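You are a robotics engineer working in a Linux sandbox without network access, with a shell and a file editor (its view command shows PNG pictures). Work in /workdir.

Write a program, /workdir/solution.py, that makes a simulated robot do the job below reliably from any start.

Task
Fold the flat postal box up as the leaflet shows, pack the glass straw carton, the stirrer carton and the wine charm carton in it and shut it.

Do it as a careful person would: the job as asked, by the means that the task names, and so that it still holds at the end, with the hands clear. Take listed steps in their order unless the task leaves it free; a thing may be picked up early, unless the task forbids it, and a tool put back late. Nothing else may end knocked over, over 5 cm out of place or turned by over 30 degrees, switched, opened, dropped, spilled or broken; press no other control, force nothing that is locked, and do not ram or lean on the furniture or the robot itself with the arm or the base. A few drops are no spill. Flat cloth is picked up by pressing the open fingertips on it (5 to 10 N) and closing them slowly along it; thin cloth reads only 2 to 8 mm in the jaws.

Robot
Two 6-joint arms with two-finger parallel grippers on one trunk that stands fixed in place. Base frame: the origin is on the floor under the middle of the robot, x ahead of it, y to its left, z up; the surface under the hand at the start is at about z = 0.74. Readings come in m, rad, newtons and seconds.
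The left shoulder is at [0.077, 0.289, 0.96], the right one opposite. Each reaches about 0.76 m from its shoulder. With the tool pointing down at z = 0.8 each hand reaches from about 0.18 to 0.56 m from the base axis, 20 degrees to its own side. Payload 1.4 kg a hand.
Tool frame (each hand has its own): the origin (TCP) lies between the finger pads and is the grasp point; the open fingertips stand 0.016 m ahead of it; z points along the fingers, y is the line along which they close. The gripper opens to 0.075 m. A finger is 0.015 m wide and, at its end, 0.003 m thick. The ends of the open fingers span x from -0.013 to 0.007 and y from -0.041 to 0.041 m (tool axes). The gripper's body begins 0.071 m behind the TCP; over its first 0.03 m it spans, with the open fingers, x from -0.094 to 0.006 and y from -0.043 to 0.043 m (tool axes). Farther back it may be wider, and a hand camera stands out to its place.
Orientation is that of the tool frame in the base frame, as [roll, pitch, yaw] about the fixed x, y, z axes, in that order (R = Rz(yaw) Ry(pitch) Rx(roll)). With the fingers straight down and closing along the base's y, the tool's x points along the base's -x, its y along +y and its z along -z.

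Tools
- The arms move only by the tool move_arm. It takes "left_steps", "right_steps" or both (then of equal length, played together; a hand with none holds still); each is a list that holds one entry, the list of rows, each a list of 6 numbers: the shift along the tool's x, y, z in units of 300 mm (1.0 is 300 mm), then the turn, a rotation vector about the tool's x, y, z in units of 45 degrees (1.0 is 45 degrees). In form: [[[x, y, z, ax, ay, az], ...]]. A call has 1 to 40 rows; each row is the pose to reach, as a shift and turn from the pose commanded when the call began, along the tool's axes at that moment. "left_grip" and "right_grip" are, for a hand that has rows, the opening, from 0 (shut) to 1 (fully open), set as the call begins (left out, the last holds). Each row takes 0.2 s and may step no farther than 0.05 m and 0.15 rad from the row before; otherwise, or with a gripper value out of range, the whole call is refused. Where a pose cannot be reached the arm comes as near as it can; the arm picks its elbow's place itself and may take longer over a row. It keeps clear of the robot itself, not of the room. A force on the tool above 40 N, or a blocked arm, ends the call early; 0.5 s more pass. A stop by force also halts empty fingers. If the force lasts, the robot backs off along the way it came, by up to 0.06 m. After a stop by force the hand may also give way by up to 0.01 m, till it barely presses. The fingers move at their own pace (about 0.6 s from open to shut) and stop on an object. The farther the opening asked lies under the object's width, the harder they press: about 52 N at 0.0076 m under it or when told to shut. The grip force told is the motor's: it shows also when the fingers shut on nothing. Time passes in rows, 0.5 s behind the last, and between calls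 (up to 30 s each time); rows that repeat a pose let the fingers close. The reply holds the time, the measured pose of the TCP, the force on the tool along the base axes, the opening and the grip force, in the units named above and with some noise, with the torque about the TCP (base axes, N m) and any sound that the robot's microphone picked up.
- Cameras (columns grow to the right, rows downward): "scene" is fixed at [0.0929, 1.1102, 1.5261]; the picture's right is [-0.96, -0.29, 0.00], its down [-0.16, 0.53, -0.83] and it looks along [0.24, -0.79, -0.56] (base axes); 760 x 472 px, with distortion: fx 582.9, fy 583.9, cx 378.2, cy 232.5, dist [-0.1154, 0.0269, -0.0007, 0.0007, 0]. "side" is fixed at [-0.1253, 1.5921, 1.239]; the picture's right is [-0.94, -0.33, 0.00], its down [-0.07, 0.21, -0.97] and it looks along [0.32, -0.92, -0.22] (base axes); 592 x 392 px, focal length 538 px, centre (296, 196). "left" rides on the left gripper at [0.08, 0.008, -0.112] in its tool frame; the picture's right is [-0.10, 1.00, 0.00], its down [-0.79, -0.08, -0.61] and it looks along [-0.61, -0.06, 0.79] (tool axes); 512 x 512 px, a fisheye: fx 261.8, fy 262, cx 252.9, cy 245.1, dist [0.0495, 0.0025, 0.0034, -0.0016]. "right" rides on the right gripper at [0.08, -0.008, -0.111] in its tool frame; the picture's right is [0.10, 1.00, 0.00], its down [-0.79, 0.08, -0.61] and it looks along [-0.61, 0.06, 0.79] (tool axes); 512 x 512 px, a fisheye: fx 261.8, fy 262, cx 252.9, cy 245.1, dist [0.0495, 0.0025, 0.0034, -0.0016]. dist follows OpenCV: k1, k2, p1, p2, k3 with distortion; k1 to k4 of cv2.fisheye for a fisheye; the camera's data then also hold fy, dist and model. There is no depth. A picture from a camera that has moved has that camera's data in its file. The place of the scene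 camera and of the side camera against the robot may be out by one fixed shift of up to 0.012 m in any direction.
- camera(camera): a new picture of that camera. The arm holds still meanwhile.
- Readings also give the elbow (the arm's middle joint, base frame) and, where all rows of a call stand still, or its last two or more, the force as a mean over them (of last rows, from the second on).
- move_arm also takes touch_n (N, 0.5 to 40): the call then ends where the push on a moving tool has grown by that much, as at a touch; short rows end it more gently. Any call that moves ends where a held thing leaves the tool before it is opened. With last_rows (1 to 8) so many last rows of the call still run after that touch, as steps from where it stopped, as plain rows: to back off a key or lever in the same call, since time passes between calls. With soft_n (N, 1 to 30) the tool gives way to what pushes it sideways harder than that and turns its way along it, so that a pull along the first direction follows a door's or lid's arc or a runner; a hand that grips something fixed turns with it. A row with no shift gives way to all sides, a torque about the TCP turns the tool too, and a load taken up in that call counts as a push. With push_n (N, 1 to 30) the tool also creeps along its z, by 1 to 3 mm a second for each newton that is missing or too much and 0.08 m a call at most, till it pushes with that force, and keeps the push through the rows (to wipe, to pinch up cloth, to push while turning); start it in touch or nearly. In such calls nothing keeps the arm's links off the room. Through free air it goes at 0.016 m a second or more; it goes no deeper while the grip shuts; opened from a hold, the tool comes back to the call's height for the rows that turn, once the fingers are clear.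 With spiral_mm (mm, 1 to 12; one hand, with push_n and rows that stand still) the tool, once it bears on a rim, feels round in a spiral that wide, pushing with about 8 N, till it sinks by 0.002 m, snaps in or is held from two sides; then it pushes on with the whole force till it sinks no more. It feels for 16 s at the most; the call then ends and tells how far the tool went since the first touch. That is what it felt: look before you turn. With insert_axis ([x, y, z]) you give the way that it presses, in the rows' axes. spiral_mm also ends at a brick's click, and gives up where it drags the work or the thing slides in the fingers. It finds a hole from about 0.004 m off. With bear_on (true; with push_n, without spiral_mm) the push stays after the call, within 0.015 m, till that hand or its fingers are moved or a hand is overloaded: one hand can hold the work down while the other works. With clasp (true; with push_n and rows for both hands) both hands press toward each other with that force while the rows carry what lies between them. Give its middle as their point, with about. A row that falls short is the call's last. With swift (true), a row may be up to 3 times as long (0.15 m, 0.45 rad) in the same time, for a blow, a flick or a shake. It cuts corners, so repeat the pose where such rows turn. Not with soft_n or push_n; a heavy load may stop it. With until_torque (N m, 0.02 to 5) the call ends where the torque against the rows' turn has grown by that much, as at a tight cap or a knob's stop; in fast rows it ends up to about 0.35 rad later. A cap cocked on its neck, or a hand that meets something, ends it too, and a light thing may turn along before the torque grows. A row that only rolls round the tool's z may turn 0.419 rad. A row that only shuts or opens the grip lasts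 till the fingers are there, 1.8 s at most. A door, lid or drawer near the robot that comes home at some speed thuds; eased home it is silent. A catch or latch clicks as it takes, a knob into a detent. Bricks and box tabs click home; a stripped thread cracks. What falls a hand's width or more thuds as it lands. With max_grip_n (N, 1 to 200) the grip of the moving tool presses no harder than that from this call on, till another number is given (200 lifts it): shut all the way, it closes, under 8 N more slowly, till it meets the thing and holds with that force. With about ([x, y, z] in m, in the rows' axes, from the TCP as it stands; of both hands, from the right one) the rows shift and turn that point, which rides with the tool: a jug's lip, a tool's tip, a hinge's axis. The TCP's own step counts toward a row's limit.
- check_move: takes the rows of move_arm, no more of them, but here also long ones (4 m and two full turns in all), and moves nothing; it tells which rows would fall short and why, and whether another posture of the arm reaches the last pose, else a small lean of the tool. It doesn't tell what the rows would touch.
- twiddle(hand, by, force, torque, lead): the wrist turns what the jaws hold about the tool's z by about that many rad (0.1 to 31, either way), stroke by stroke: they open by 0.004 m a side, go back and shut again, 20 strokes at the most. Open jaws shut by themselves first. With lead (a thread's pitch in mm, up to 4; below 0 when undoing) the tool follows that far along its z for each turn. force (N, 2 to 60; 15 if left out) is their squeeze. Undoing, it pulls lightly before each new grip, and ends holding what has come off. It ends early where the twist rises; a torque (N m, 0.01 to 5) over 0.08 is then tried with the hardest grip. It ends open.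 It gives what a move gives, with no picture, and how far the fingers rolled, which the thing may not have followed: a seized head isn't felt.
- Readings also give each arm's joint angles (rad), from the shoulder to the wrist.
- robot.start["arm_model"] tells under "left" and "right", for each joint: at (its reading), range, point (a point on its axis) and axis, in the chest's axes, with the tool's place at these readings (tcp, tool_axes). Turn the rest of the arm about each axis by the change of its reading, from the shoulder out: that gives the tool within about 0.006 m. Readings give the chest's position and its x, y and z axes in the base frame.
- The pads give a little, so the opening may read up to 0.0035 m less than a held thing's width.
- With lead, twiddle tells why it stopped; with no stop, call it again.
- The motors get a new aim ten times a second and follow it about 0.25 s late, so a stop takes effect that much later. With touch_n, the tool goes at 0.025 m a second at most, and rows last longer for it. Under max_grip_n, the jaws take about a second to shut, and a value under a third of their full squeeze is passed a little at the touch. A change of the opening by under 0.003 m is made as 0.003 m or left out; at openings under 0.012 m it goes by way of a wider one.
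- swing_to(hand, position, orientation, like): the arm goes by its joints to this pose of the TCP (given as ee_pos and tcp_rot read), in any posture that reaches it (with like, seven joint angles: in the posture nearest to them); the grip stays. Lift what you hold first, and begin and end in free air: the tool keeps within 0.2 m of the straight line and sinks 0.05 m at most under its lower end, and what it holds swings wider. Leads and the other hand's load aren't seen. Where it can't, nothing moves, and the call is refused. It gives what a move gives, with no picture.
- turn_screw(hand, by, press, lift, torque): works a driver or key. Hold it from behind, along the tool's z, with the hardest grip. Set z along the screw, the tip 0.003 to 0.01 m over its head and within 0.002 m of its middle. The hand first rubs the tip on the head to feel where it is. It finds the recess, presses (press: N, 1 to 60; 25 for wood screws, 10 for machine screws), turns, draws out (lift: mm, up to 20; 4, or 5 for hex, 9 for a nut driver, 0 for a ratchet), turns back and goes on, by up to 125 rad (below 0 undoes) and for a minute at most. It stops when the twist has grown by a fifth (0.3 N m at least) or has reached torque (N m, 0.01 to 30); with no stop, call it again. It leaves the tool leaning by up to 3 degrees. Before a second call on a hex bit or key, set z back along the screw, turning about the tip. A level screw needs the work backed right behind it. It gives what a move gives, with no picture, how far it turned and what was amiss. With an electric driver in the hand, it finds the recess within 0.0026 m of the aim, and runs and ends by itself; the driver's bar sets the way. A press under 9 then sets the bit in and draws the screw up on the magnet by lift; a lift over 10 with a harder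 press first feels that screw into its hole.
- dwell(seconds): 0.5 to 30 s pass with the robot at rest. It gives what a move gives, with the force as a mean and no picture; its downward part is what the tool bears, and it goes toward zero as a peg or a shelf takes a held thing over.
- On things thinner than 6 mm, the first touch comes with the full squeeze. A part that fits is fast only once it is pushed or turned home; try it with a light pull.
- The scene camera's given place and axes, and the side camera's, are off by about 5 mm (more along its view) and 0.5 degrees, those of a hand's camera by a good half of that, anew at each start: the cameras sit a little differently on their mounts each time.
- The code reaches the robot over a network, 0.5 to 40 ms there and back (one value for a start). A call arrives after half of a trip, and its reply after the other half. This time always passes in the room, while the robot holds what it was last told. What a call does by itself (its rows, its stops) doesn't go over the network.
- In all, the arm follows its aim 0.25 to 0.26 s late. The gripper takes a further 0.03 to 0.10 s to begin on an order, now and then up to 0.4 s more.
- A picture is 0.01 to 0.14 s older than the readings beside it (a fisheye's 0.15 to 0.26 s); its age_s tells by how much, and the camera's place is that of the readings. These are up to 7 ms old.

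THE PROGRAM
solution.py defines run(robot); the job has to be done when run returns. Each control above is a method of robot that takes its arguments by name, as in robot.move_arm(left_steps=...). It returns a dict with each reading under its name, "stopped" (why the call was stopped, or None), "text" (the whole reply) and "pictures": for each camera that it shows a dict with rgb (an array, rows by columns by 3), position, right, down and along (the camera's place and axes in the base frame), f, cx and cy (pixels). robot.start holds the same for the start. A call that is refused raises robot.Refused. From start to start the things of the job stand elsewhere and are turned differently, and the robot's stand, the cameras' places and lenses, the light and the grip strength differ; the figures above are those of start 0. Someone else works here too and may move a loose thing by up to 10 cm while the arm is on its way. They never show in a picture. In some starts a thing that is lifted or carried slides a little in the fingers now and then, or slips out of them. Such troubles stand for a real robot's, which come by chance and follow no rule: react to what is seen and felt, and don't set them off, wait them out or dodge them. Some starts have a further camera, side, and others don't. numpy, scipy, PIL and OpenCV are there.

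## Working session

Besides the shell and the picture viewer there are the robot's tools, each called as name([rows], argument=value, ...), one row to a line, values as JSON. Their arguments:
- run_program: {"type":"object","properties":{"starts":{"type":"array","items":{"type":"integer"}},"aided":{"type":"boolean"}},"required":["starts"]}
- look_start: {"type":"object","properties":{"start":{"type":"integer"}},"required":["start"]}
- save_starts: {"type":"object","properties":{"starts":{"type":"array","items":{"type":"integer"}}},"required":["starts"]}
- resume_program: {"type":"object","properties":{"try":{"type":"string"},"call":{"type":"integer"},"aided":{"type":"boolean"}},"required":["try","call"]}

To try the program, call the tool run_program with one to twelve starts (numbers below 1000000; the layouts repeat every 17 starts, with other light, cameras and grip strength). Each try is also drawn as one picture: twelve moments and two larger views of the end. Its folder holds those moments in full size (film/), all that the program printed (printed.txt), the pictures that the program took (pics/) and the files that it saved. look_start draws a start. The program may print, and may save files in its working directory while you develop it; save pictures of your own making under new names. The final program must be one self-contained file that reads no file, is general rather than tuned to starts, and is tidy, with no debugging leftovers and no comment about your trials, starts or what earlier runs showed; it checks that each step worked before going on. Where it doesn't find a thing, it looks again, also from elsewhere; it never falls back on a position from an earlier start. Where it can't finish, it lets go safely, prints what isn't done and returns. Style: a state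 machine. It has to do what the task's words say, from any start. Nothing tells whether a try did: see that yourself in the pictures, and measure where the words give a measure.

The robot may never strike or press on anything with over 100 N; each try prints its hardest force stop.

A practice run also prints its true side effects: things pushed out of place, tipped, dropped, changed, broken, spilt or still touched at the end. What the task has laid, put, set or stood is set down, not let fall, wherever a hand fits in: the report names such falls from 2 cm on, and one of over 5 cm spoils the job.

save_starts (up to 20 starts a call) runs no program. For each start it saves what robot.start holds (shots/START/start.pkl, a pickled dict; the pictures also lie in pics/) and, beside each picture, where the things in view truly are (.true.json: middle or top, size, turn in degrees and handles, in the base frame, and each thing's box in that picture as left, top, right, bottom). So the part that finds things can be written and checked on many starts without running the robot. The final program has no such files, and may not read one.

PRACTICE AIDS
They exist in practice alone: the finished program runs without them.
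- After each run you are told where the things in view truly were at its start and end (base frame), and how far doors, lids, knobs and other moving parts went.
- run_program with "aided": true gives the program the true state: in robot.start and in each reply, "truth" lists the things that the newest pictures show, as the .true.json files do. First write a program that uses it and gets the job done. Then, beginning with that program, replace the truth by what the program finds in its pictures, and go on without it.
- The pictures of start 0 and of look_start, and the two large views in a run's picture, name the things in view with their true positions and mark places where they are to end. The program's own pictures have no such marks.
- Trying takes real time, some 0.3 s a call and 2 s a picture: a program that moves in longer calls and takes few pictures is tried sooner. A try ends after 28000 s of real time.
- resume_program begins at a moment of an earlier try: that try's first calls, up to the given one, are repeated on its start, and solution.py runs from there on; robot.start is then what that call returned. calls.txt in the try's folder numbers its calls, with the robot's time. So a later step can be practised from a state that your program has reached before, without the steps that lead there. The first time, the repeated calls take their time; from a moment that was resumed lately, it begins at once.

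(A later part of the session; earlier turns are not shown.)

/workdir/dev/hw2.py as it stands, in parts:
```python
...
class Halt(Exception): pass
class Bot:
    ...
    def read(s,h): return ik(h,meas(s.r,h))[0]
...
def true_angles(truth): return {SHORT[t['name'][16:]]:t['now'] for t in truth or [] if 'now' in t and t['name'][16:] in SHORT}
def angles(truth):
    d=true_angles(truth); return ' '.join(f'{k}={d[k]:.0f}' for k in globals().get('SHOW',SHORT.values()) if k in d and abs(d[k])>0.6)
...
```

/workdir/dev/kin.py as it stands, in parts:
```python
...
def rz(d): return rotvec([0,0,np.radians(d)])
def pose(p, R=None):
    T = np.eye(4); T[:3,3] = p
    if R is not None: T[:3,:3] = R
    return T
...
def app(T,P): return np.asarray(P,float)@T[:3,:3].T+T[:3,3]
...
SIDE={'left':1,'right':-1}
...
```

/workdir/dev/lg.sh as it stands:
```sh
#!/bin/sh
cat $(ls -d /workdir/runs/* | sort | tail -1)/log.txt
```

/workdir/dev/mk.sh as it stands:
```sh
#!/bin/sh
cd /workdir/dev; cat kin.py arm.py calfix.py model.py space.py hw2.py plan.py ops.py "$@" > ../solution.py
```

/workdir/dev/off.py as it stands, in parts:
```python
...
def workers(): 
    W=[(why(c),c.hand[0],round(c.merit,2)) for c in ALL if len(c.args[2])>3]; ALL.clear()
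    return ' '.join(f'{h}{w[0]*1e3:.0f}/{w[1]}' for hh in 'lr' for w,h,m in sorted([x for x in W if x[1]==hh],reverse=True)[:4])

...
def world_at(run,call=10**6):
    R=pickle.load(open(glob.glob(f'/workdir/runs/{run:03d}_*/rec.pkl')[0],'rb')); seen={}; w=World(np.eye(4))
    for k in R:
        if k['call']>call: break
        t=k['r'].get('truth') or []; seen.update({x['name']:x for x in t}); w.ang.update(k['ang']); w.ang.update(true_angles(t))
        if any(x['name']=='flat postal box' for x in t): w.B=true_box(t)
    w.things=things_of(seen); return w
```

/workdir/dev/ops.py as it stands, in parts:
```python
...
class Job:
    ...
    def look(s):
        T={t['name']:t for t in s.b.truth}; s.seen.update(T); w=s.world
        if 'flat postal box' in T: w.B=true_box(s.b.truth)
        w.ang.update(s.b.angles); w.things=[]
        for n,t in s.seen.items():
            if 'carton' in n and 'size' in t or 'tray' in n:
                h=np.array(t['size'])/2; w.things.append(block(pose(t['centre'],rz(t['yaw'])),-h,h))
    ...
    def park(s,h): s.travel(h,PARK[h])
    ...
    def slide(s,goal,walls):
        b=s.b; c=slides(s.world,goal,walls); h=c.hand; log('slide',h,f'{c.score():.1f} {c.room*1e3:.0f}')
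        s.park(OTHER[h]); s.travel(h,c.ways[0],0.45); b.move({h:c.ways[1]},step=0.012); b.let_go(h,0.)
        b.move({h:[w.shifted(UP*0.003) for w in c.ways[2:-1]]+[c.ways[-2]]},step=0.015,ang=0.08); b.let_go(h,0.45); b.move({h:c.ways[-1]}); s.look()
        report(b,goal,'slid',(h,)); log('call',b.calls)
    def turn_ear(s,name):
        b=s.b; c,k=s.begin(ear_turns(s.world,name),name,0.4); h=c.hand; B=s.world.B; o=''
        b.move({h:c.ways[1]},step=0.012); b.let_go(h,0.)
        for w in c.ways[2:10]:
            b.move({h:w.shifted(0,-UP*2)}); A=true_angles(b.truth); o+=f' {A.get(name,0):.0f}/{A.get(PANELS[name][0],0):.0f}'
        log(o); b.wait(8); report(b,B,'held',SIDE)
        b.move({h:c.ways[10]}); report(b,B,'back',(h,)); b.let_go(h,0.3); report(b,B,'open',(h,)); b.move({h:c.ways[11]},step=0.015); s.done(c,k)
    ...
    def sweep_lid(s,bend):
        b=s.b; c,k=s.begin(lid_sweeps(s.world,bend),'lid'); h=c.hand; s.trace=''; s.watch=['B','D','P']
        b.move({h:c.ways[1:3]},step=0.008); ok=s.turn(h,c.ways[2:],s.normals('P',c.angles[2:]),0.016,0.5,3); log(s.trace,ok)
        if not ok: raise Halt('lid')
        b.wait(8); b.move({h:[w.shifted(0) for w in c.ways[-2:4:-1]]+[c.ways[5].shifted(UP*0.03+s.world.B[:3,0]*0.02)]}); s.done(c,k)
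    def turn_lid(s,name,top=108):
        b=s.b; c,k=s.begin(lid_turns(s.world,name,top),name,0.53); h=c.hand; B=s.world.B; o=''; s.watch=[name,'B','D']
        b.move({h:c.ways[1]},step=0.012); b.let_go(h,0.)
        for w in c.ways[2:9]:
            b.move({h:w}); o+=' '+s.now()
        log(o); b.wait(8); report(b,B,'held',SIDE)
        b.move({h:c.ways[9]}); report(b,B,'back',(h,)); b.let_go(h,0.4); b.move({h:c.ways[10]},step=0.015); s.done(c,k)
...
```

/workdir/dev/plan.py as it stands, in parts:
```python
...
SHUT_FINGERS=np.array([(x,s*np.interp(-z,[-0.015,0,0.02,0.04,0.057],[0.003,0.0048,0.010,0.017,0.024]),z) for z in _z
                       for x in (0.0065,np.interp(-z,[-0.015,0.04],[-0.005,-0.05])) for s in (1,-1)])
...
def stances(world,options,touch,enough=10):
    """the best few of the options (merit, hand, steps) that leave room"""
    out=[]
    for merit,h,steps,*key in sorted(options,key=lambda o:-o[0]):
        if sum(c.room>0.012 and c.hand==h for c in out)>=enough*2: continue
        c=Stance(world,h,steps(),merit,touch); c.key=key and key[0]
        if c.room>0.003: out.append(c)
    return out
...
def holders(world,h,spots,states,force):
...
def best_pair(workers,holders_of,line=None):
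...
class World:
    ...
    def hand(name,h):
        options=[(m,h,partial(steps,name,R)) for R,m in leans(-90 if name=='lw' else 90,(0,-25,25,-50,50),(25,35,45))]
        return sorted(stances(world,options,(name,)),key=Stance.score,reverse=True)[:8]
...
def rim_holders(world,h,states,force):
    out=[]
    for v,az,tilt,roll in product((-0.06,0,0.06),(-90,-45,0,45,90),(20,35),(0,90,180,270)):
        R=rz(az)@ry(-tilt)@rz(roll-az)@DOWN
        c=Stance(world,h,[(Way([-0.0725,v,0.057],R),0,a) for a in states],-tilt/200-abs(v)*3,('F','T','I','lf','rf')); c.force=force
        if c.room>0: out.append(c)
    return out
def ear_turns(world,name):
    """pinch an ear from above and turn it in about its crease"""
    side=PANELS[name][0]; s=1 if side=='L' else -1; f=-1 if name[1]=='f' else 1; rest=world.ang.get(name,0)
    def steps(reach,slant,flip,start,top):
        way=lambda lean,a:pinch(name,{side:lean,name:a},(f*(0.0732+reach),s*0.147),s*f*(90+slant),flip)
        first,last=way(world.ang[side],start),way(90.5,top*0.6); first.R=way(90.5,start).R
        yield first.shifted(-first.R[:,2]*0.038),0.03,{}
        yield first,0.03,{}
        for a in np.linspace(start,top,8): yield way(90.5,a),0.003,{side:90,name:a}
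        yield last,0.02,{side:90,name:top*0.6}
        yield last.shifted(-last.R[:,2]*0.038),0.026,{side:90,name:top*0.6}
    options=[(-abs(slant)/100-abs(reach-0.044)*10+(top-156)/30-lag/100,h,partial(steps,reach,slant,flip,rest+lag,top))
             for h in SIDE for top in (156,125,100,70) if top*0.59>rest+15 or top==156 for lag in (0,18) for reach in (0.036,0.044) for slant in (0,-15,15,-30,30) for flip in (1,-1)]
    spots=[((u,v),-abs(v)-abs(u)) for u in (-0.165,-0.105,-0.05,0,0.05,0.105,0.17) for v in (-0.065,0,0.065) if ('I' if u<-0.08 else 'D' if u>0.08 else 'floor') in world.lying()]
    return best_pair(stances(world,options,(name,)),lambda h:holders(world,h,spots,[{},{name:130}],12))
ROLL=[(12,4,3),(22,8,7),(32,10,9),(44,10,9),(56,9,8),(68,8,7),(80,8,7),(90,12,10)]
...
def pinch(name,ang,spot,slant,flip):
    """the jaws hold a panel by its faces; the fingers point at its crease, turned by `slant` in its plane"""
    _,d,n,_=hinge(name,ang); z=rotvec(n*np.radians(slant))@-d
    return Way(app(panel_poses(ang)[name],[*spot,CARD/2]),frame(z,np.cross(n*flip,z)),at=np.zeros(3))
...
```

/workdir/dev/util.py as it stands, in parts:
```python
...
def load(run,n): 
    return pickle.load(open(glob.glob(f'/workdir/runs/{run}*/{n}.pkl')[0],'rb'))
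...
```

resume_program(try="061_start0", call=386, aided=true)

```text
start 0: the program ran to its end; ended at 802 s after 41 calls; force stops 0; side effects: none; picture: runs/066_start0/film.png
truly, at the start (base frame, m): flat postal box middle [0.393, 0.166, 0.741], turned -92.0 degrees; glass straw carton middle [0.25, -0.158, 0.753], turned 71.0 degrees; flat postal box inside top [0.395, 0.166, 0.743], turned -92.0 degrees; stirrer carton middle [0.319, -0.185, 0.753], turned 68.0 degrees; wine charm carton middle [0.387, -0.213, 0.754], turned 65.0 degrees; white order tray middle [0.319, -0.185, 0.746], turned 68.0 degrees; flat postal box front wall middle [0.29, 0.169, 0.741], turned to -0.0 degrees (shut 90.0, open 0.0); flat postal box wall top middle [0.26, 0.17, 0.741], turned to -0.0 degrees (shut 90.0, open 0.0); flat postal box right front ear middle [0.287, 0.041, 0.741], turned to -0.0 degrees (shut 90.0, open 0.0); flat postal box inner wall middle [0.231, 0.171, 0.741], turned to 0.0 degrees (shut 90.0, open 0.0); flat postal box right side middle [0.39, 0.038, 0.741], turned to 0.0 degrees (shut 90.0, open 0.0); flat postal box left front ear middle [0.295, 0.297, 0.741], turned to -0.0 degrees (shut 90.0, open 0.0); flat postal box back wall middle [0.497, 0.162, 0.741], turned to -0.0 degrees (shut 90.0, open 0.0); flat postal box left side middle [0.397, 0.294, 0.741], turned to 0.0 degrees (shut 90.0, open 0.0); flat postal box right back ear middle [0.492, 0.035, 0.741], turned to 0.0 degrees (shut 90.0, open 0.0); flat postal box left back ear middle [0.5, 0.29, 0.741], turned to 0.0 degrees (shut 90.0, open 0.0)
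truly, at the end (base frame, m): flat postal box middle [0.407, 0.19, 0.741], turned -5.0 degrees; glass straw carton middle [0.25, -0.158, 0.753], turned 71.0 degrees; flat postal box inside top [0.407, 0.192, 0.743], turned -5.0 degrees; stirrer carton middle [0.319, -0.185, 0.753], turned 68.0 degrees; wine charm carton middle [0.387, -0.213, 0.754], turned 65.0 degrees; flat postal box left lid wing middle [0.309, 0.399, 0.772], turned to 0.0 degrees (shut 90.0, open 0.0); flat postal box lid flap middle [0.433, 0.469, 0.81], turned to 1.2 degrees (shut 90.0, open 0.0); flat postal box lid middle [0.425, 0.385, 0.771], turned to 23.9 degrees (shut 90.0, open 0.0); flat postal box left back ear middle [0.342, 0.269, 0.768], turned to 92.7 degrees (shut 90.0, open 0.0); white order tray middle [0.319, -0.185, 0.746], turned 68.0 degrees; flat postal box back wall middle [0.417, 0.293, 0.742], turned to 0.3 degrees (shut 90.0, open 0.0); flat postal box left side middle [0.306, 0.2, 0.768], turned to 90.0 degrees (shut 90.0, open 0.0); flat postal box right back ear middle [0.486, 0.258, 0.768], turned to 87.6 degrees (shut 90.0, open 0.0); flat postal box right lid wing middle [0.542, 0.376, 0.773], turned to 0.3 degrees (shut 90.0, open 0.0); flat postal box wall top middle [0.4, 0.117, 0.795], turned to 80.5 degrees (shut 90.0, open 0.0); flat postal box inner wall middle [0.4, 0.121, 0.77], turned to 98.6 degrees (shut 90.0, open 0.0)
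truly, parts that move: flat postal box front wall turns from 90 (shut) to 0 (open) degrees: -0 at the start, -0 to 90.5 on the way, 89.5 at the end; flat postal box wall top turns from 90 (shut) to 0 (open) degrees: -0 at the start, -0 to 80.5 on the way, 80.5 at the end; flat postal box right front ear turns from 90 (shut) to 0 (open) degrees: -0 at the start, -0 to -0 on the way, -0 at the end; flat postal box inner wall turns from 90 (shut) to 0 (open) degrees: 0 at the start, 0 to 98.7 on the way, 98.6 at the end; flat postal box right side turns from 90 (shut) to 0 (open) degrees: 0 at the start, 0 to 89.2 on the way, 89.2 at the end; flat postal box left front ear turns from 90 (shut) to 0 (open) degrees: -0 at the start, -0 to -0 on the way, -0 at the end; flat postal box back wall turns from 90 (shut) to 0 (open) degrees: -0 at the start, -0 to 0.3 on the way, 0.3 at the end; flat postal box left side turns from 90 (shut) to 0 (open) degrees: 0 at the start, 0 to 90.1 on the way, 90 at the end
```

```bash
cd /workdir/dev; ./lg.sh | cut -c1-820
```

```text
lid left score 2.1 rooms 19 22 29 F 12 z [-0.4589 -0.265  -0.848 ] hold [-0.0725  0.      0.057 ]
(sync left 0.7s)
(sync right 0.7s)
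 -0/12/1(-4,2;0.0) -0/17/1(-2,1;0.0) -0/20/1(0,1;0.2) -0/23/1(1,1;0.2) -0/26/1(2,1;-0.0) -0/28/1(1,2;-0.3) -0/31/1(0,1;-0.4) -0/34/2(2,1;-0.4) -0/35/2(0,2;-0.6) -0/38/2(1,2;-0.7) -0/41/2(-1,2;-0.8) -0/44/2(-1,3;-0.8) -0/47/2(-1,3;-0.6) -0/50/2(-3,3;-0.5) -0/54/2(-1,3;-0.2) -0/60/2(1,2;-0.1) -0/65/2(0,2;-0.2) -0/71/2(2,1;-0.3) -0/72/2(0,1;-0.5) 0/24/1(3,3;-0.6) 0/24/1(2,2;-1.2) 0/24/1(1,2;-1.6) 0/24/1(-0,1;-1.8) 0/24/1(0,1;-1.8) 0/24/1(-0,1;-1.8) 0/24/1(0,1;-1.8) 0/24/1(0,2;-1.9) 0/24/1(-0,1;-1.9) True
-> T=80 lb=93 rb=88 D=24 P=1 call 427
HALT failed
calls 427
```

```bash
cd /workdir/dev; cat t7.py; cat > t15.py <<'E'
from off import *
import sys
R=pickle.load(open(glob.glob(f'/workdir/runs/{int(sys.argv[1]):03d}_*/rec.pkl')[0],'rb'))
for k in R:
    if int(sys.argv[2])<=k['call']<=int(sys.argv[3]):
        T={t['name']:t for t in k['r'].get('truth') or []}; b=T.get('flat postal box',{}); A=true_angles(k['r'].get('truth'))
        print(k['call'],f"{k['r']['time']:.0f}",np.array(b.get('centre',[0])),b.get('tilt'),{n:A.get(n) for n in sys.argv[4].split(',')},[np.round(T['flat postal box '+n]['pivot'][2],4) for n in ('back wall','lid') if 'flat postal box '+n in T],k['r']['left_contact_force'])
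E
python3 t15.py 66 394 412 B,D,P,rb,lb,F
```

```text
from off import *
import sys
run,a,b_,h,name=int(sys.argv[1]),int(sys.argv[2]),int(sys.argv[3]),sys.argv[4],sys.argv[5]
R=pickle.load(open(sorted(glob.glob(f'/workdir/runs/{run:03d}_*/rec.pkl'))[0],'rb')); B=world_at(run,a).B
_,out,_,ax=hinge(name,{}); out=B[:3,:3]@out; ax=B[:3,:3]@ax; M=np.array([out,ax,UP]); c=app(B,hinge(name,{})[0]); c[2]=TABLE
x=np.array(CAL['0',h]); f=lambda v,k=1:' '.join(f'{k*i:5.1f}' for i in v)
for k in R:
    if a<=k['call']<=b_:
        r=k['r']; q=ik(h,meas(r,h))[0]; T=real_pose(h,x,bent(h,q,k['sense'][h],k['tau'][h])); w=Way(**k['way'][h]); A=true_angles(r['truth'])
        tau=STIFF*(ik(h,k['cmd'][h])[0]-q); Jp=jac(h,q)[:3]+np.cross(jac(h,q)[3:].T,T[:3,:3]@w.at).T; wt=1/(STIFF*DRAG)
        F=np.linalg.lstsq(Jp.T*wt[:,None],tau*wt,rcond=None)[0]
        print(k['call'],'aim',f((M@(w.p-c))[[0,2]],1e3),'at',f(M@(app(T,w.at)-c),1e3),'Fw',f((M@w.F)[[0,2]]),'Fm',f(M@F),'rd',f(-M@r[h+'_contact_force']),'tilt',f([np.degrees(np.arcsin(-T[:3,2]@out))]),f'{A.get(name,np.nan):.1f}')
394 760 [0.407 0.19  0.741] 0 {'B': None, 'D': 11.9, 'P': 1.1, 'rb': 87.7, 'lb': 92.8, 'F': 90.5} [np.float64(0.741)] [0.4, 2.4, -0.5]
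395 760 [0.407 0.19  0.741] 0 {'B': None, 'D': 12.0, 'P': 1.1, 'rb': 87.7, 'lb': 92.8, 'F': 90.5} [np.float64(0.741)] [3.6, 5.0, -1.9]
396 761 [0.407 0.19  0.741] 0 {'B': None, 'D': 17.4, 'P': 1.1, 'rb': 87.7, 'lb': 92.8, 'F': 90.5} [np.float64(0.742)] [7.5, 9.9, -3.6]
397 762 [0.407 0.19  0.741] 0 {'B': None, 'D': 20.0, 'P': 1.1, 'rb': 87.7, 'lb': 92.8, 'F': 90.5} [np.float64(0.743)] [-2.9, -2.1, -0.9]
398 762 [0.407 0.19  0.741] 0 {'B': None, 'D': 22.6, 'P': 1.1, 'rb': 87.7, 'lb': 92.8, 'F': 90.5} [np.float64(0.745)] [-1.4, 0.8, -2.2]
399 763 [0.407 0.19  0.741] 0 {'B': None, 'D': 25.7, 'P': 1.1, 'rb': 87.7, 'lb': 92.8, 'F': 90.5} [np.float64(0.746)] [5.4, 7.7, -1.7]
400 764 [0.407 0.19  0.742] 0 {'B': None, 'D': 28.4, 'P': 1.2, 'rb': 87.7, 'lb': 92.8, 'F': 90.5} [np.float64(0.748)] [2.8, 5.5, -2.0]
401 765 [0.407 0.19  0.742] 0 {'B': None, 'D': 30.8, 'P': 1.4, 'rb': 87.7, 'lb': 92.8, 'F': 90.5} [np.float64(0.75)] [7.6, 9.8, -1.3]
402 766 [0.407 0.19  0.742] 0 {'B': None, 'D': 33.6, 'P': 1.8, 'rb': 87.7, 'lb': 92.8, 'F': 90.4} [np.float64(0.752)] [6.3, 6.9, -1.7]
403 766 [0.407 0.19  0.742] 1 {'B': None, 'D': 35.4, 'P': 1.9, 'rb': 87.7, 'lb': 92.8, 'F': 90.5} [np.float64(0.755)] [5.2, 6.3, -1.5]
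404 767 [0.407 0.19  0.743] 1 {'B': None, 'D': 38.1, 'P': 2.1, 'rb': 87.7, 'lb': 92.8, 'F': 90.5} [np.float64(0.758)] [5.3, 6.5, -0.7]
405 768 [0.407 0.19  0.743] 1 {'B': None, 'D': 41.2, 'P': 2.3, 'rb': 87.7, 'lb': 92.8, 'F': 90.5} [np.float64(0.76)] [4.6, 4.8, -0.2]
406 768 [0.407 0.19  0.744] 2 {'B': None, 'D': 43.9, 'P': 2.5, 'rb': 87.7, 'lb': 92.8, 'F': 90.5} [np.float64(0.762)] [5.2, 5.2, -0.7]
407 769 [0.407 0.19  0.745] 2 {'B': None, 'D': 47.0, 'P': 2.5, 'rb': 87.7, 'lb': 92.8, 'F': 90.5} [np.float64(0.765)] [2.8, 5.1, -0.4]
408 770 [0.407 0.19  0.745] 3 {'B': None, 'D': 50.3, 'P': 2.5, 'rb': 87.7, 'lb': 92.8, 'F': 90.5} [np.float64(0.766)] [4.6, 5.4, -0.3]
409 771 [0.407 0.19  0.745] 3 {'B': None, 'D': 54.3, 'P': 2.5, 'rb': 87.7, 'lb': 92.8, 'F': 90.5} [np.float64(0.768)] [5.1, 5.7, 1.1]
410 771 [0.407 0.19  0.745] 3 {'B': None, 'D': 59.9, 'P': 2.5, 'rb': 87.7, 'lb': 92.8, 'F': 90.5} [np.float64(0.768)] [4.6, 5.6, 0.8]
411 772 [0.407 0.19  0.745] 3 {'B': None, 'D': 65.2, 'P': 2.5, 'rb': 87.7, 'lb': 92.8, 'F': 90.4} [np.float64(0.767)] [0.5, 1.7, -1.1]
412 773 [0.407 0.19  0.745] 3 {'B': None, 'D': 70.6, 'P': 2.5, 'rb': 87.7, 'lb': 92.8, 'F': 90.3} [np.float64(0.766)] [6.6, 5.1, 0.7]
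```

```bash
cd /workdir/runs; sed -n '/^front/,$p' 037_start0/log.txt | cut -c1-200 | head -40; cat 053_start0/log.txt | cut -c1-700
```

```text
front right score 1.3 rooms 18 22 19 F 15 z [ 0.3796 -0.5    -0.7784] hold [0.055 0.    0.001]
  t=471 | r (-203 1 7) e(-1 1 -0) F(2 -1 -2) g0 | box -0 0 1 -0 0 F=5 L=88 R=86 lf=79 rf=74 lb=80 rb=77
  t=472 | r (-188 3 8) e(-1 3 1) F(10 -4 -6) g0 | box -0 0 1 -0 0 F=4 T=-1 I=-1 L=88 R=86 lf=79 rf=74 lb=80 rb=77
  t=473 | r (-188 5 27) e(-4 5 -2) F(10 -3 -2) g0 | box -0 0 1 -0 0 F=10 L=88 R=86 lf=79 rf=74 lb=80 rb=77
  t=475 | r (-182 5 47) e(-8 5 -7) F(7 -2 -1) g0 | box -0 0 1 -0 0 F=17 T=5 I=4 L=88 R=86 lf=79 rf=74 lb=80 rb=77
  t=476 | r (-173 5 64) e(-13 5 -8) F(9 -4 -2) g0 | box -0 0 1 -0 0 F=23 T=9 I=8 L=88 R=86 lf=79 rf=74 lb=80 rb=77
  t=477 | r (-159 5 80) e(-16 5 -8) F(9 -4 -3) g0 | box 1 0 1 -0 0 F=29 T=13 I=12 L=87 R=84 lf=80 rf=75 lb=80 rb=77
  t=478 | r (-130 -0 92) e(-5 -0 4) F(8 -3 -4) g0 | box 1 0 1 -0 0 F=50 T=15 I=9 L=84 R=80 lf=83 rf=79 lb=80 rb=77
  t=479 | r (-107 1 100) e(1 1 4) F(4 -1 -1) g0 | box 1 0 1 -0 0 F=66 T=13 I=7 L=83 R=80 lf=85 rf=84 lb=80 rb=77
  t=480 | r (-86 2 103) e(3 2 2) F(3 -0 -0) g0 | box 1 0 1 -0 0 F=79 T=13 I=7 L=83 R=80 lf=88 rf=87 lb=80 rb=77
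  t=482 | r (-65 2 100) e(0 2 0) F(3 -0 -1) g0 | box 1 0 1 -0 0 F=91 T=14 I=8 L=83 R=80 lf=91 rf=92 lb=80 rb=77
call 240
 [0. 0. 0.] t=483 | r (-44 6 98) e(9 6 5) F(2 0 -4) g66 | box 1 0 1 -0 0 F=92 T=28 I=13 L=83 R=80 lf=104 rf=98 lb=80 rb=77
 [-6.1543 -4.3209 -3.5676] t=484 | r (-44 4 97) e(15 9 8) F(1 0 -3) g66 | box 1 0 1 -0 0 F=92 T=29 I=13 L=83 R=80 lf=103 rf=98 lb=80 rb=77
 [-12.136   -7.3267  -6.5326] t=486 | r (-39 0 82) e(14 8 7) F(-1 0 -4) g66 | box 1 0 1 -0 0 F=92 T=44 I=16 L=83 R=80 lf=103 rf=98 lb=80 rb=77
 [-12.136   -7.3267  -6.5326] t=487 | r (-34 -0 64) e(12 7 1) F(-4 1 -3) g66 | box 1 0 1 -0 0 F=91 T=45 I=45 L=83 R=82 lf=95 rf=96 lb=80 rb=77
 [-12.0276  -7.3234  -2.3446] t=488 | r (-35 -3 55) e(8 4 -0) F(-6 2 -2) g60 | box 1 0 1 -0 0 F=91 T=42 I=61 L=83 R=83 lf=96 rf=95 lb=80 rb=77
 [-9.1113 -5.0802 -0.3817] t=489 | r (-32 -3 47) e(9 2 -0) F(-5 3 -1) g51 | box 1 0 1 -0 0 F=91 T=43 I=69 L=83 R=83 lf=94 rf=94 lb=80 rb=77
 [-4.5557 -5.0802 -0.3817] t=490 | r (-33 -3 39) e(5 2 3) F(2 0 -5) g47 | box 1 0 1 -0 0 F=91 T=40 I=82 L=84 R=84 lf=94 rf=94 lb=80 rb=77
 [-2.2778 -3.2209 -2.3298] t=491 | r (-36 -2 32) e(2 1 10) F(6 -2 -7) g43 | box 1 0 1 -0 0 F=91 T=39 I=92 L=84 R=84 lf=93 rf=93 lb=80 rb=77
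 [-1.1389 -1.6464 -7.9286] t=492 | r (-36 -2 30) e(1 -0 13) F(8 -2 -9) g43 | box 1 -1 1 -0 0 F=91 T=39 I=94 L=84 R=84 lf=92 rf=92 lb=80 rb=77
 [ -0.5695  -0.2742 -11.5368] t=493 | r (-39 -2 14) e(-0 -1 13) F(6 -1 -7) g40 | box 1 -1 1 -0 0 F=90 T=38 I=101 L=85 R=85 lf=91 rf=91 lb=80 rb=77
call 250
calls 252
lb left score 1.6 rooms 17 26 42 F 8 z [ 0.      0.0087 -1.    ] hold [-0.165 -0.065  0.001]
(sync left 0.8s)
(sync right 0.7s)
 80/89 88/89 97/89 103/89 113/89 123/89 133/89 143/89
held t=1011 | l (35 80 48) e(-0 0 1) F(0 -0 -3) g2 | r (-165 -64 0) e(-0 1 -1) F(0 -0 -7) g0 | box -13 9 2 -7 1 T=80 L=89 R=89 lb=143 rb=77 B=5 lw=102 rw=99
-> T=80 L=90 R=89 lb=82 rb=77 B=5 lw=102 P=102 call 543
rb left score 1.2 rooms 10 28 28 F 8 z [ 0.     -0.0087 -1.    ] hold [-0.165 -0.     0.001]
 77/89 88/89 98/89 89/89 97/89 108/89 118/89 128/89
held t=1051 | l (35 -80 46) e(-1 -1 -1) F(0 0 -1) g2 | r (-166 1 2) e(-1 1 1) F(0 -0 -9) g0 | box -34 -33 2 22 1 T=80 L=90 R=90 lb=82 rb=128 B=5 lw=102 rw=99
-> T=80 L=90 R=90 lb=82 rb=68 B=5 rw=99 P=102 call 562
lid left score 0.0 rooms 15 7 23 F 12 z [-0.3494 -0.1355 -0.9271] hold [-0.03   0.     0.001]
 4/1/102/98/82/68(-1,1;0.0) 9/3/102/99/82/68(-2,1;0.0) 10/7/102/98/82/69(-6,1;0.3) 11/9/102/98/82/69(-7,0;1.1) 11/9/102/98/82/69(-6,3;2.2) 11/9/102/98/82/69(-5,6;3.1) 12/9/102/98/82/70(-4,11;3.9) 12/9/102/98/82/70(-7,14;4.0) 12/10/102/98/82/70(-6,19;4.0) False
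-> T=80 L=90 R=88 lb=82 rb=73 B=4 D=-2 lw=102 rw=98 P=102 call 582
calls 582
```

```bash
cd /workdir/dev; python3 - <<'E'
s=open('plan.py').read()
s=s.replace("for h in SIDE for top in (156,125,100,70) if top*0.59>rest+15 or top==156 for lag in (0,18) for reach in (0.036,0.044) for slant in (0,-15,15,-30,30) for flip in (1,-1)]",
"for h in SIDE for top in (161,) for lag in (0,18) for reach in (0.044,0.05) for slant in (0,-15,15,-30,30) for flip in (1,-1) if pinch(name,{},(0,0),s*f*90,flip).R[0,0]*f<0]")
open('plan.py','w').write(s)
E
cat > t14.py <<'E'
from off import *
w=world_at(61); w.ang['rf']=90
def sh(r): return f'{r[1]:.1f} '+(f'{r[0][0].hand[0]} {r[0][0].room*1e3:.0f} {r[0][1].room*1e3:.0f}' if r[0] else '')
for p in [(0.407,0.19,85),(0.39,0.25,90),(0.38,0.17,55),(0.36,0.16,15),(0.43,0.12,130),(0.47,0.12,160)]:
    w.B=pose([*p[:2],TABLE],rz(p[2])); print(p,sh(ear_turns(w,'rb')),workers())
E
python3 t14.py
```

```text
(0.407, 0.19, 85) -99.0  l-90/ik10:J6 l-91/ik10:J6 l-91/ik10:J6 l-91/ik10:J6 r-101/ik1:Jreach r-103/ik1:Jreach r-107/ik7:J6 r-107/ik7:J6
(0.39, 0.25, 90) -99.0  l-99/ik10:J6 l-99/ik10:J6 l-100/ik10:J6 l-100/ik10:J6 r-109/ik10:Jreach r-112/ik10:Jreach r-139/ik10:Jreach r-140/ik1:Jreach
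(0.38, 0.17, 55) -99.0  l-101/ik1:J6 l-101/ik1:J6 l-101/ik1:J6 l-101/ik1:J6 r-104/ik11:Jreach r-104/ik11:Jreach r-105/ik11:Jreach r-105/ik11:Jreach
(0.36, 0.16, 15) -99.0  l-99/ik7:J6 l-99/ik7:J6 l-99/ik7:J6 l-99/ik7:J6 r-40/ik11:Jreach r-42/ik0:Jreach r-43/ik11:Jreach r-45/ik0:Jreach
(0.43, 0.12, 130) -5.1 l 8 2 l11/R9:b6 l10/ik10:J6 l10/R9:b6 l8/ik10:J6 r-97/ik4:J6 r-98/ik4:J6 r-98/ik4:J6 r-98/ik4:J6
(0.47, 0.12, 160) 0.7 l 7 13 l11/R9:b6 l11/R9:b6 l11/R9:b12 l11/R9:b12 r-131/ik9:Jreach r-131/ik9:Jreach r-131/ik9:Jreach r-131/ik9:Jreach
```

```bash
cd /workdir/dev; python3 - <<'E'
s=open('plan.py').read()
s=s.replace(" if pinch(name,{},(0,0),s*f*90,flip).R[0,0]*f<0]"," if spare(reach,slant,flip)>0.002]")
s=s.replace("""    options=[(-abs(slant)/100-abs(reach-0.044)*10""","""    def spare(reach,slant,flip):
        w=pinch(name,{side:90,name:161},(f*(0.0732+reach),s*0.149),s*f*(90+slant),flip); P=app(w.T,SHUT_FINGERS+np.sign(SHUT_FINGERS[:,1:2])*[0,0.0015,0])
        return 0.1-np.abs(P[P[:,2]<0.057,1]).max()
    options=[(-abs(slant)/100-abs(reach-0.044)*10""")
s=s.replace("(f*(0.0732+reach),s*0.147)","(f*(0.0732+reach),s*0.149)").replace("for reach in (0.044,0.05) for slant in (0,-15,15,-30,30)","for reach in (0.044,0.05) for slant in (0,-15,15,-28,28,-40,40)")
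s=s.replace("return best_pair(stances(world,options,(name,)),lambda h:holders(world,h,spots,[{},{name:130}],12))","return best_pair(stances(world,options,(name,side)),lambda h:holders(world,h,spots,[{},{name:130}],12))")
open('plan.py','w').write(s)
E
cat > t14.py <<'E'
from off import *
w=world_at(61); w.ang['rf']=90
def sh(r): return f'{r[1]:.1f} '+(f'{r[0][0].hand[0]} {r[0][0].room*1e3:.0f} {r[0][1].room*1e3:.0f} {r[0][0].ways[9].R[:,2]@w.B[:3,:3]}' if r[0] else '')
for p in [(0.407,0.19,85),(0.39,0.25,90),(0.40,0.22,105),(0.38,0.17,55),(0.43,0.12,130)]:
    w.B=pose([*p[:2],TABLE],rz(p[2])); print(p,sh(ear_turns(w,'rb')),workers())
E
python3 t14.py
```

```text
(0.407, 0.19, 85) -6.5 l 34 6 [ 0.2447 -0.0927 -0.9652] l34/B10:b2 l34/B10:b2 l31/T7:b41 l31/T7:b41 r-86/ik10:Jreach r-89/ik10:Jreach r-99/ik8:J6 r-99/ik8:J6
(0.39, 0.25, 90) -6.8 l 34 3 [ 0.2447 -0.0927 -0.9652] l34/B10:b2 l34/B10:b2 l31/T7:b41 l31/T7:b41 r-108/ik7:J6 r-108/ik7:J6 r-113/ik10:Jreach r-116/ik10:Jreach
(0.4, 0.22, 105) -6.8 l 34 1 [ 0.2447 -0.0927 -0.9652] l34/B10:b2 l34/B10:b2 l31/T7:b41 l31/T7:b41 r-81/ik10:Jreach r-85/ik10:Jreach r-100/ik1:Jreach r-104/ik1:Jreach
(0.38, 0.17, 55) -5.9 l 34 2 [ 0.2447 -0.0927 -0.9652] l34/B10:b2 l34/B10:b2 l31/T7:b41 l31/T7:b41 r-104/ik11:Jreach r-104/ik11:Jreach r-104/ik11:Jreach r-104/ik11:Jreach
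(0.43, 0.12, 130) -5.2 l 8 2 [-0.     -0.0087 -1.    ] l20/ik10:J6 l18/ik10:J6 l10/ik10:J6 l8/ik10:J6 r-66/ik9:Jreach r-66/ik9:Jreach r-68/ik9:Jreach r-68/ik9:Jreach
```

```bash
cd /workdir/dev; python3 - <<'E'
s=open('plan.py').read()
s=s.replace("lambda h:holders(world,h,spots,[{},{name:130}],12))","lambda h:holders(world,h,spots,[{},{name:130}],12)+(rim_holders(world,h,[{}],12) if world.ang.get('T',0)>70 else []))")
open('plan.py','w').write(s)
E
python3 t14.py
```

```text
(0.407, 0.19, 85) 1.2 l 34 10 [ 0.2447 -0.0927 -0.9652] l34/B10:b2 l34/B10:b2 l31/T7:b41 l31/T7:b41 r-86/ik10:Jreach r-89/ik10:Jreach r-99/ik8:J6 r-99/ik8:J6
(0.39, 0.25, 90) 1.1 l 34 13 [ 0.2447 -0.0927 -0.9652] l34/B10:b2 l34/B10:b2 l31/T7:b41 l31/T7:b41 r-108/ik7:J6 r-108/ik7:J6 r-113/ik10:Jreach r-116/ik10:Jreach
(0.4, 0.22, 105) 1.0 l 34 37 [ 0.2447 -0.0927 -0.9652] l34/B10:b2 l34/B10:b2 l31/T7:b41 l31/T7:b41 r-81/ik10:Jreach r-85/ik10:Jreach r-100/ik1:Jreach r-104/ik1:Jreach
(0.38, 0.17, 55) -4.4 l 34 14 [ 0.2447 -0.0927 -0.9652] l34/B10:b2 l34/B10:b2 l31/T7:b41 l31/T7:b41 r-104/ik11:Jreach r-104/ik11:Jreach r-104/ik11:Jreach r-104/ik11:Jreach
(0.43, 0.12, 130) 1.4 l 20 31 [ 0.2447 -0.0927 -0.9652] l20/ik10:J6 l18/ik10:J6 l10/ik10:J6 l8/ik10:J6 r-66/ik9:Jreach r-66/ik9:Jreach r-68/ik9:Jreach r-68/ik9:Jreach
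```

```bash
cd /workdir/dev; cat > e1.py <<'E'
START='0'; RESUME=(61,386); SHOW=('T','lb','rb','B','D','lw','rw','P')
def need(ok):
    if not ok: raise Halt('failed')
def experiment(b):
    j=Job(b); j.look(); w=j.world; w.ang['rf']=90
    j.turn_ear('rb'); need(w.ang['rb']>90)
    j.sweep_lid(0); need(w.ang['D']<25); w.ang['B']=b.angles['B']=max(w.ang['B'],43)
    j.slide(pose([0.36,0.16,TABLE],rz(15)),'LR'); j.park('left'); j.park('right')
    j.turn_lid('lw'); j.turn_lid('rw'); j.turn_lid('P')
E
./mk.sh e1.py
```

```text
(no output)
```

resume_program(try="061_start0", call=386, aided=true)

```text
start 0: the program ran to its end; ended at 853 s after 62 calls; force stops 0; side effects: none; picture: runs/067_start0/film.png
truly, at the start (base frame, m): flat postal box middle [0.393, 0.166, 0.741], turned -92.0 degrees; glass straw carton middle [0.25, -0.158, 0.753], turned 71.0 degrees; flat postal box inside top [0.395, 0.166, 0.743], turned -92.0 degrees; stirrer carton middle [0.319, -0.185, 0.753], turned 68.0 degrees; wine charm carton middle [0.387, -0.213, 0.754], turned 65.0 degrees; white order tray middle [0.319, -0.185, 0.746], turned 68.0 degrees; flat postal box front wall middle [0.29, 0.169, 0.741], turned to -0.0 degrees (shut 90.0, open 0.0); flat postal box wall top middle [0.26, 0.17, 0.741], turned to -0.0 degrees (shut 90.0, open 0.0); flat postal box right front ear middle [0.287, 0.041, 0.741], turned to -0.0 degrees (shut 90.0, open 0.0); flat postal box inner wall middle [0.231, 0.171, 0.741], turned to 0.0 degrees (shut 90.0, open 0.0); flat postal box right side middle [0.39, 0.038, 0.741], turned to 0.0 degrees (shut 90.0, open 0.0); flat postal box left front ear middle [0.295, 0.297, 0.741], turned to -0.0 degrees (shut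 90.0, open 0.0); flat postal box back wall middle [0.497, 0.162, 0.741], turned to -0.0 degrees (shut 90.0, open 0.0); flat postal box left side middle [0.397, 0.294, 0.741], turned to 0.0 degrees (shut 90.0, open 0.0); flat postal box right back ear middle [0.492, 0.035, 0.741], turned to 0.0 degrees (shut 90.0, open 0.0); flat postal box left back ear middle [0.5, 0.29, 0.741], turned to 0.0 degrees (shut 90.0, open 0.0)
truly, at the end (base frame, m): flat postal box middle [0.407, 0.192, 0.741], turned -5.0 degrees; glass straw carton middle [0.25, -0.158, 0.753], turned 71.0 degrees; flat postal box inside top [0.407, 0.193, 0.743], turned -5.0 degrees; stirrer carton middle [0.319, -0.185, 0.753], turned 68.0 degrees; wine charm carton middle [0.387, -0.213, 0.754], turned 65.0 degrees; flat postal box left lid wing middle [0.309, 0.399, 0.775], turned to 0.0 degrees (shut 90.0, open 0.0); flat postal box lid flap middle [0.433, 0.468, 0.815], turned to 1.2 degrees (shut 90.0, open 0.0); flat postal box lid middle [0.425, 0.385, 0.773], turned to 25.8 degrees (shut 90.0, open 0.0); flat postal box left back ear middle [0.342, 0.27, 0.768], turned to 92.7 degrees (shut 90.0, open 0.0); white order tray middle [0.319, -0.185, 0.746], turned 68.0 degrees; flat postal box back wall middle [0.417, 0.294, 0.742], turned to 0.3 degrees (shut 90.0, open 0.0); flat postal box left side middle [0.306, 0.201, 0.768], turned to 90.0 degrees (shut 90.0, open 0.0); flat postal box right back ear middle [0.486, 0.255, 0.768], turned to 96.0 degrees (shut 90.0, open 0.0); flat postal box right lid wing middle [0.542, 0.377, 0.775], turned to 0.3 degrees (shut 90.0, open 0.0); flat postal box wall top middle [0.4, 0.118, 0.795], turned to 80.3 degrees (shut 90.0, open 0.0); flat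 postal box inner wall middle [0.401, 0.122, 0.77], turned to 98.8 degrees (shut 90.0, open 0.0)
truly, parts that move: flat postal box front wall turns from 90 (shut) to 0 (open) degrees: -0 at the start, -0 to 90.5 on the way, 89.6 at the end; flat postal box wall top turns from 90 (shut) to 0 (open) degrees: -0 at the start, -0 to 80.5 on the way, 80.3 at the end; flat postal box right front ear turns from 90 (shut) to 0 (open) degrees: -0 at the start, -0 to -0 on the way, -0 at the end; flat postal box inner wall turns from 90 (shut) to 0 (open) degrees: 0 at the start, 0 to 98.8 on the way, 98.8 at the end; flat postal box right side turns from 90 (shut) to 0 (open) degrees: 0 at the start, 0 to 90 on the way, 89.9 at the end; flat postal box left front ear turns from 90 (shut) to 0 (open) degrees: -0 at the start, -0 to -0 on the way, -0 at the end; flat postal box back wall turns from 90 (shut) to 0 (open) degrees: -0 at the start, -0 to 0.3 on the way, 0.3 at the end; flat postal box left side turns from 90 (shut) to 0 (open) degrees: 0 at the start, 0 to 90.1 on the way, 90 at the end
```

```bash
cd /workdir/dev; ./lg.sh | cut -c1-820
```

```text
rb left score 1.2 rooms 34 10 11 F 12 z [-0.0104 -0.267  -0.9636] hold [-0.0725  0.06    0.057 ]
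(sync left 0.7s)
(sync right 0.7s)
 88/89 98/89 109/90 119/90 130/90 140/90 150/90 161/90
held t=776 | l (26 -85 48) e(1 -0 -0) F(-0 -0 -2) g2 | r (-72 61 59) e(0 1 2) F(-0 -0 -12) g0 | box -0 0 1 0 0 T=80 lb=93 rb=161 D=11
back t=779 | l (67 -52 49) e(-1 -1 0) F(0 0 -0) g2 | box -0 0 1 0 0 T=80 lb=93 rb=97 D=11
open t=780 | l (67 -51 48) e(-1 1 -1) F(0 0 1) g23 | box -0 0 1 0 0 T=80 lb=93 rb=96 D=11
-> T=80 lb=93 rb=96 D=11 P=1 call 409
lid left score 2.1 rooms 31 23 29 F 12 z [-0.2962 -0.171  -0.9397] hold [-0.0725  0.      0.057 ]
 -0/11/1(-4,2;0.0) -0/17/1(-1,1;0.0) -0/20/1(-0,1;0.2) -0/23/1(2,1;0.2) -0/26/1(1,1;-0.1) -0/28/1(1,1;-0.3) -0/31/1(0,2;-0.4) -0/33/2(-2,2;-0.5) -0/35/2(1,4;-0.3) -0/38/2(0,3;-0.3) -0/41/2(1,3;-0.4) -0/44/2(0,4;-0.5) -0/48/3(1,4;-0.5) -0/51/3(-0,4;-0.6) -0/54/3(-0,4;-0.5) -0/60/3(1,4;-0.5) -0/65/3(-0,3;-0.7) -0/70/3(1,3;-0.6) -0/76/3(1,2;-0.8) 0/26/1(2,1;-0.9) 0/26/1(3,1;-1.2) 0/26/1(0,2;-1.8) 0/26/1(1,3;-1.8) 0/26/1(0,3;-1.9) 0/26/1(0,2;-2.0) 0/26/1(-0,3;-2.0) 0/26/1(-0,3;-2.0) 0/26/1(-0,3;-1.9) True
-> T=80 lb=93 rb=96 D=26 P=1 call 448
HALT failed
calls 448
```

```bash
cd /workdir/dev; wc -l *.py *.sh; ls ../runs | tail -5
```

```text
   24 arm.py
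   21 cal1.py
   17 cal2.py
   42 cal3.py
   47 cal4.py
   15 cal5.py
   39 cal6.py
    1 calfix.py
   34 cam.py
    9 e1.py
   81 fit.py
   74 hw.py
  121 hw2.py
   67 kin.py
   33 model.py
   36 off.py
  218 ops.py
   16 ortho.py
  356 plan.py
   10 plot.py
   14 show.py
   32 space.py
   12 t1.py
   11 t10.py
   12 t11.py
    6 t12.py
   15 t13.py
    5 t14.py
    7 t15.py
    3 t2.py
    7 t3.py
    8 t4.py
   19 t5.py
   10 t6.py
   12 t7.py
    4 t8.py
   21 t9.py
   29 util.py
   19 view.py
    2 lg.sh
    2 mk.sh
 1511 total
063_start0
064_start0
065_start0
066_start0
067_start0
```

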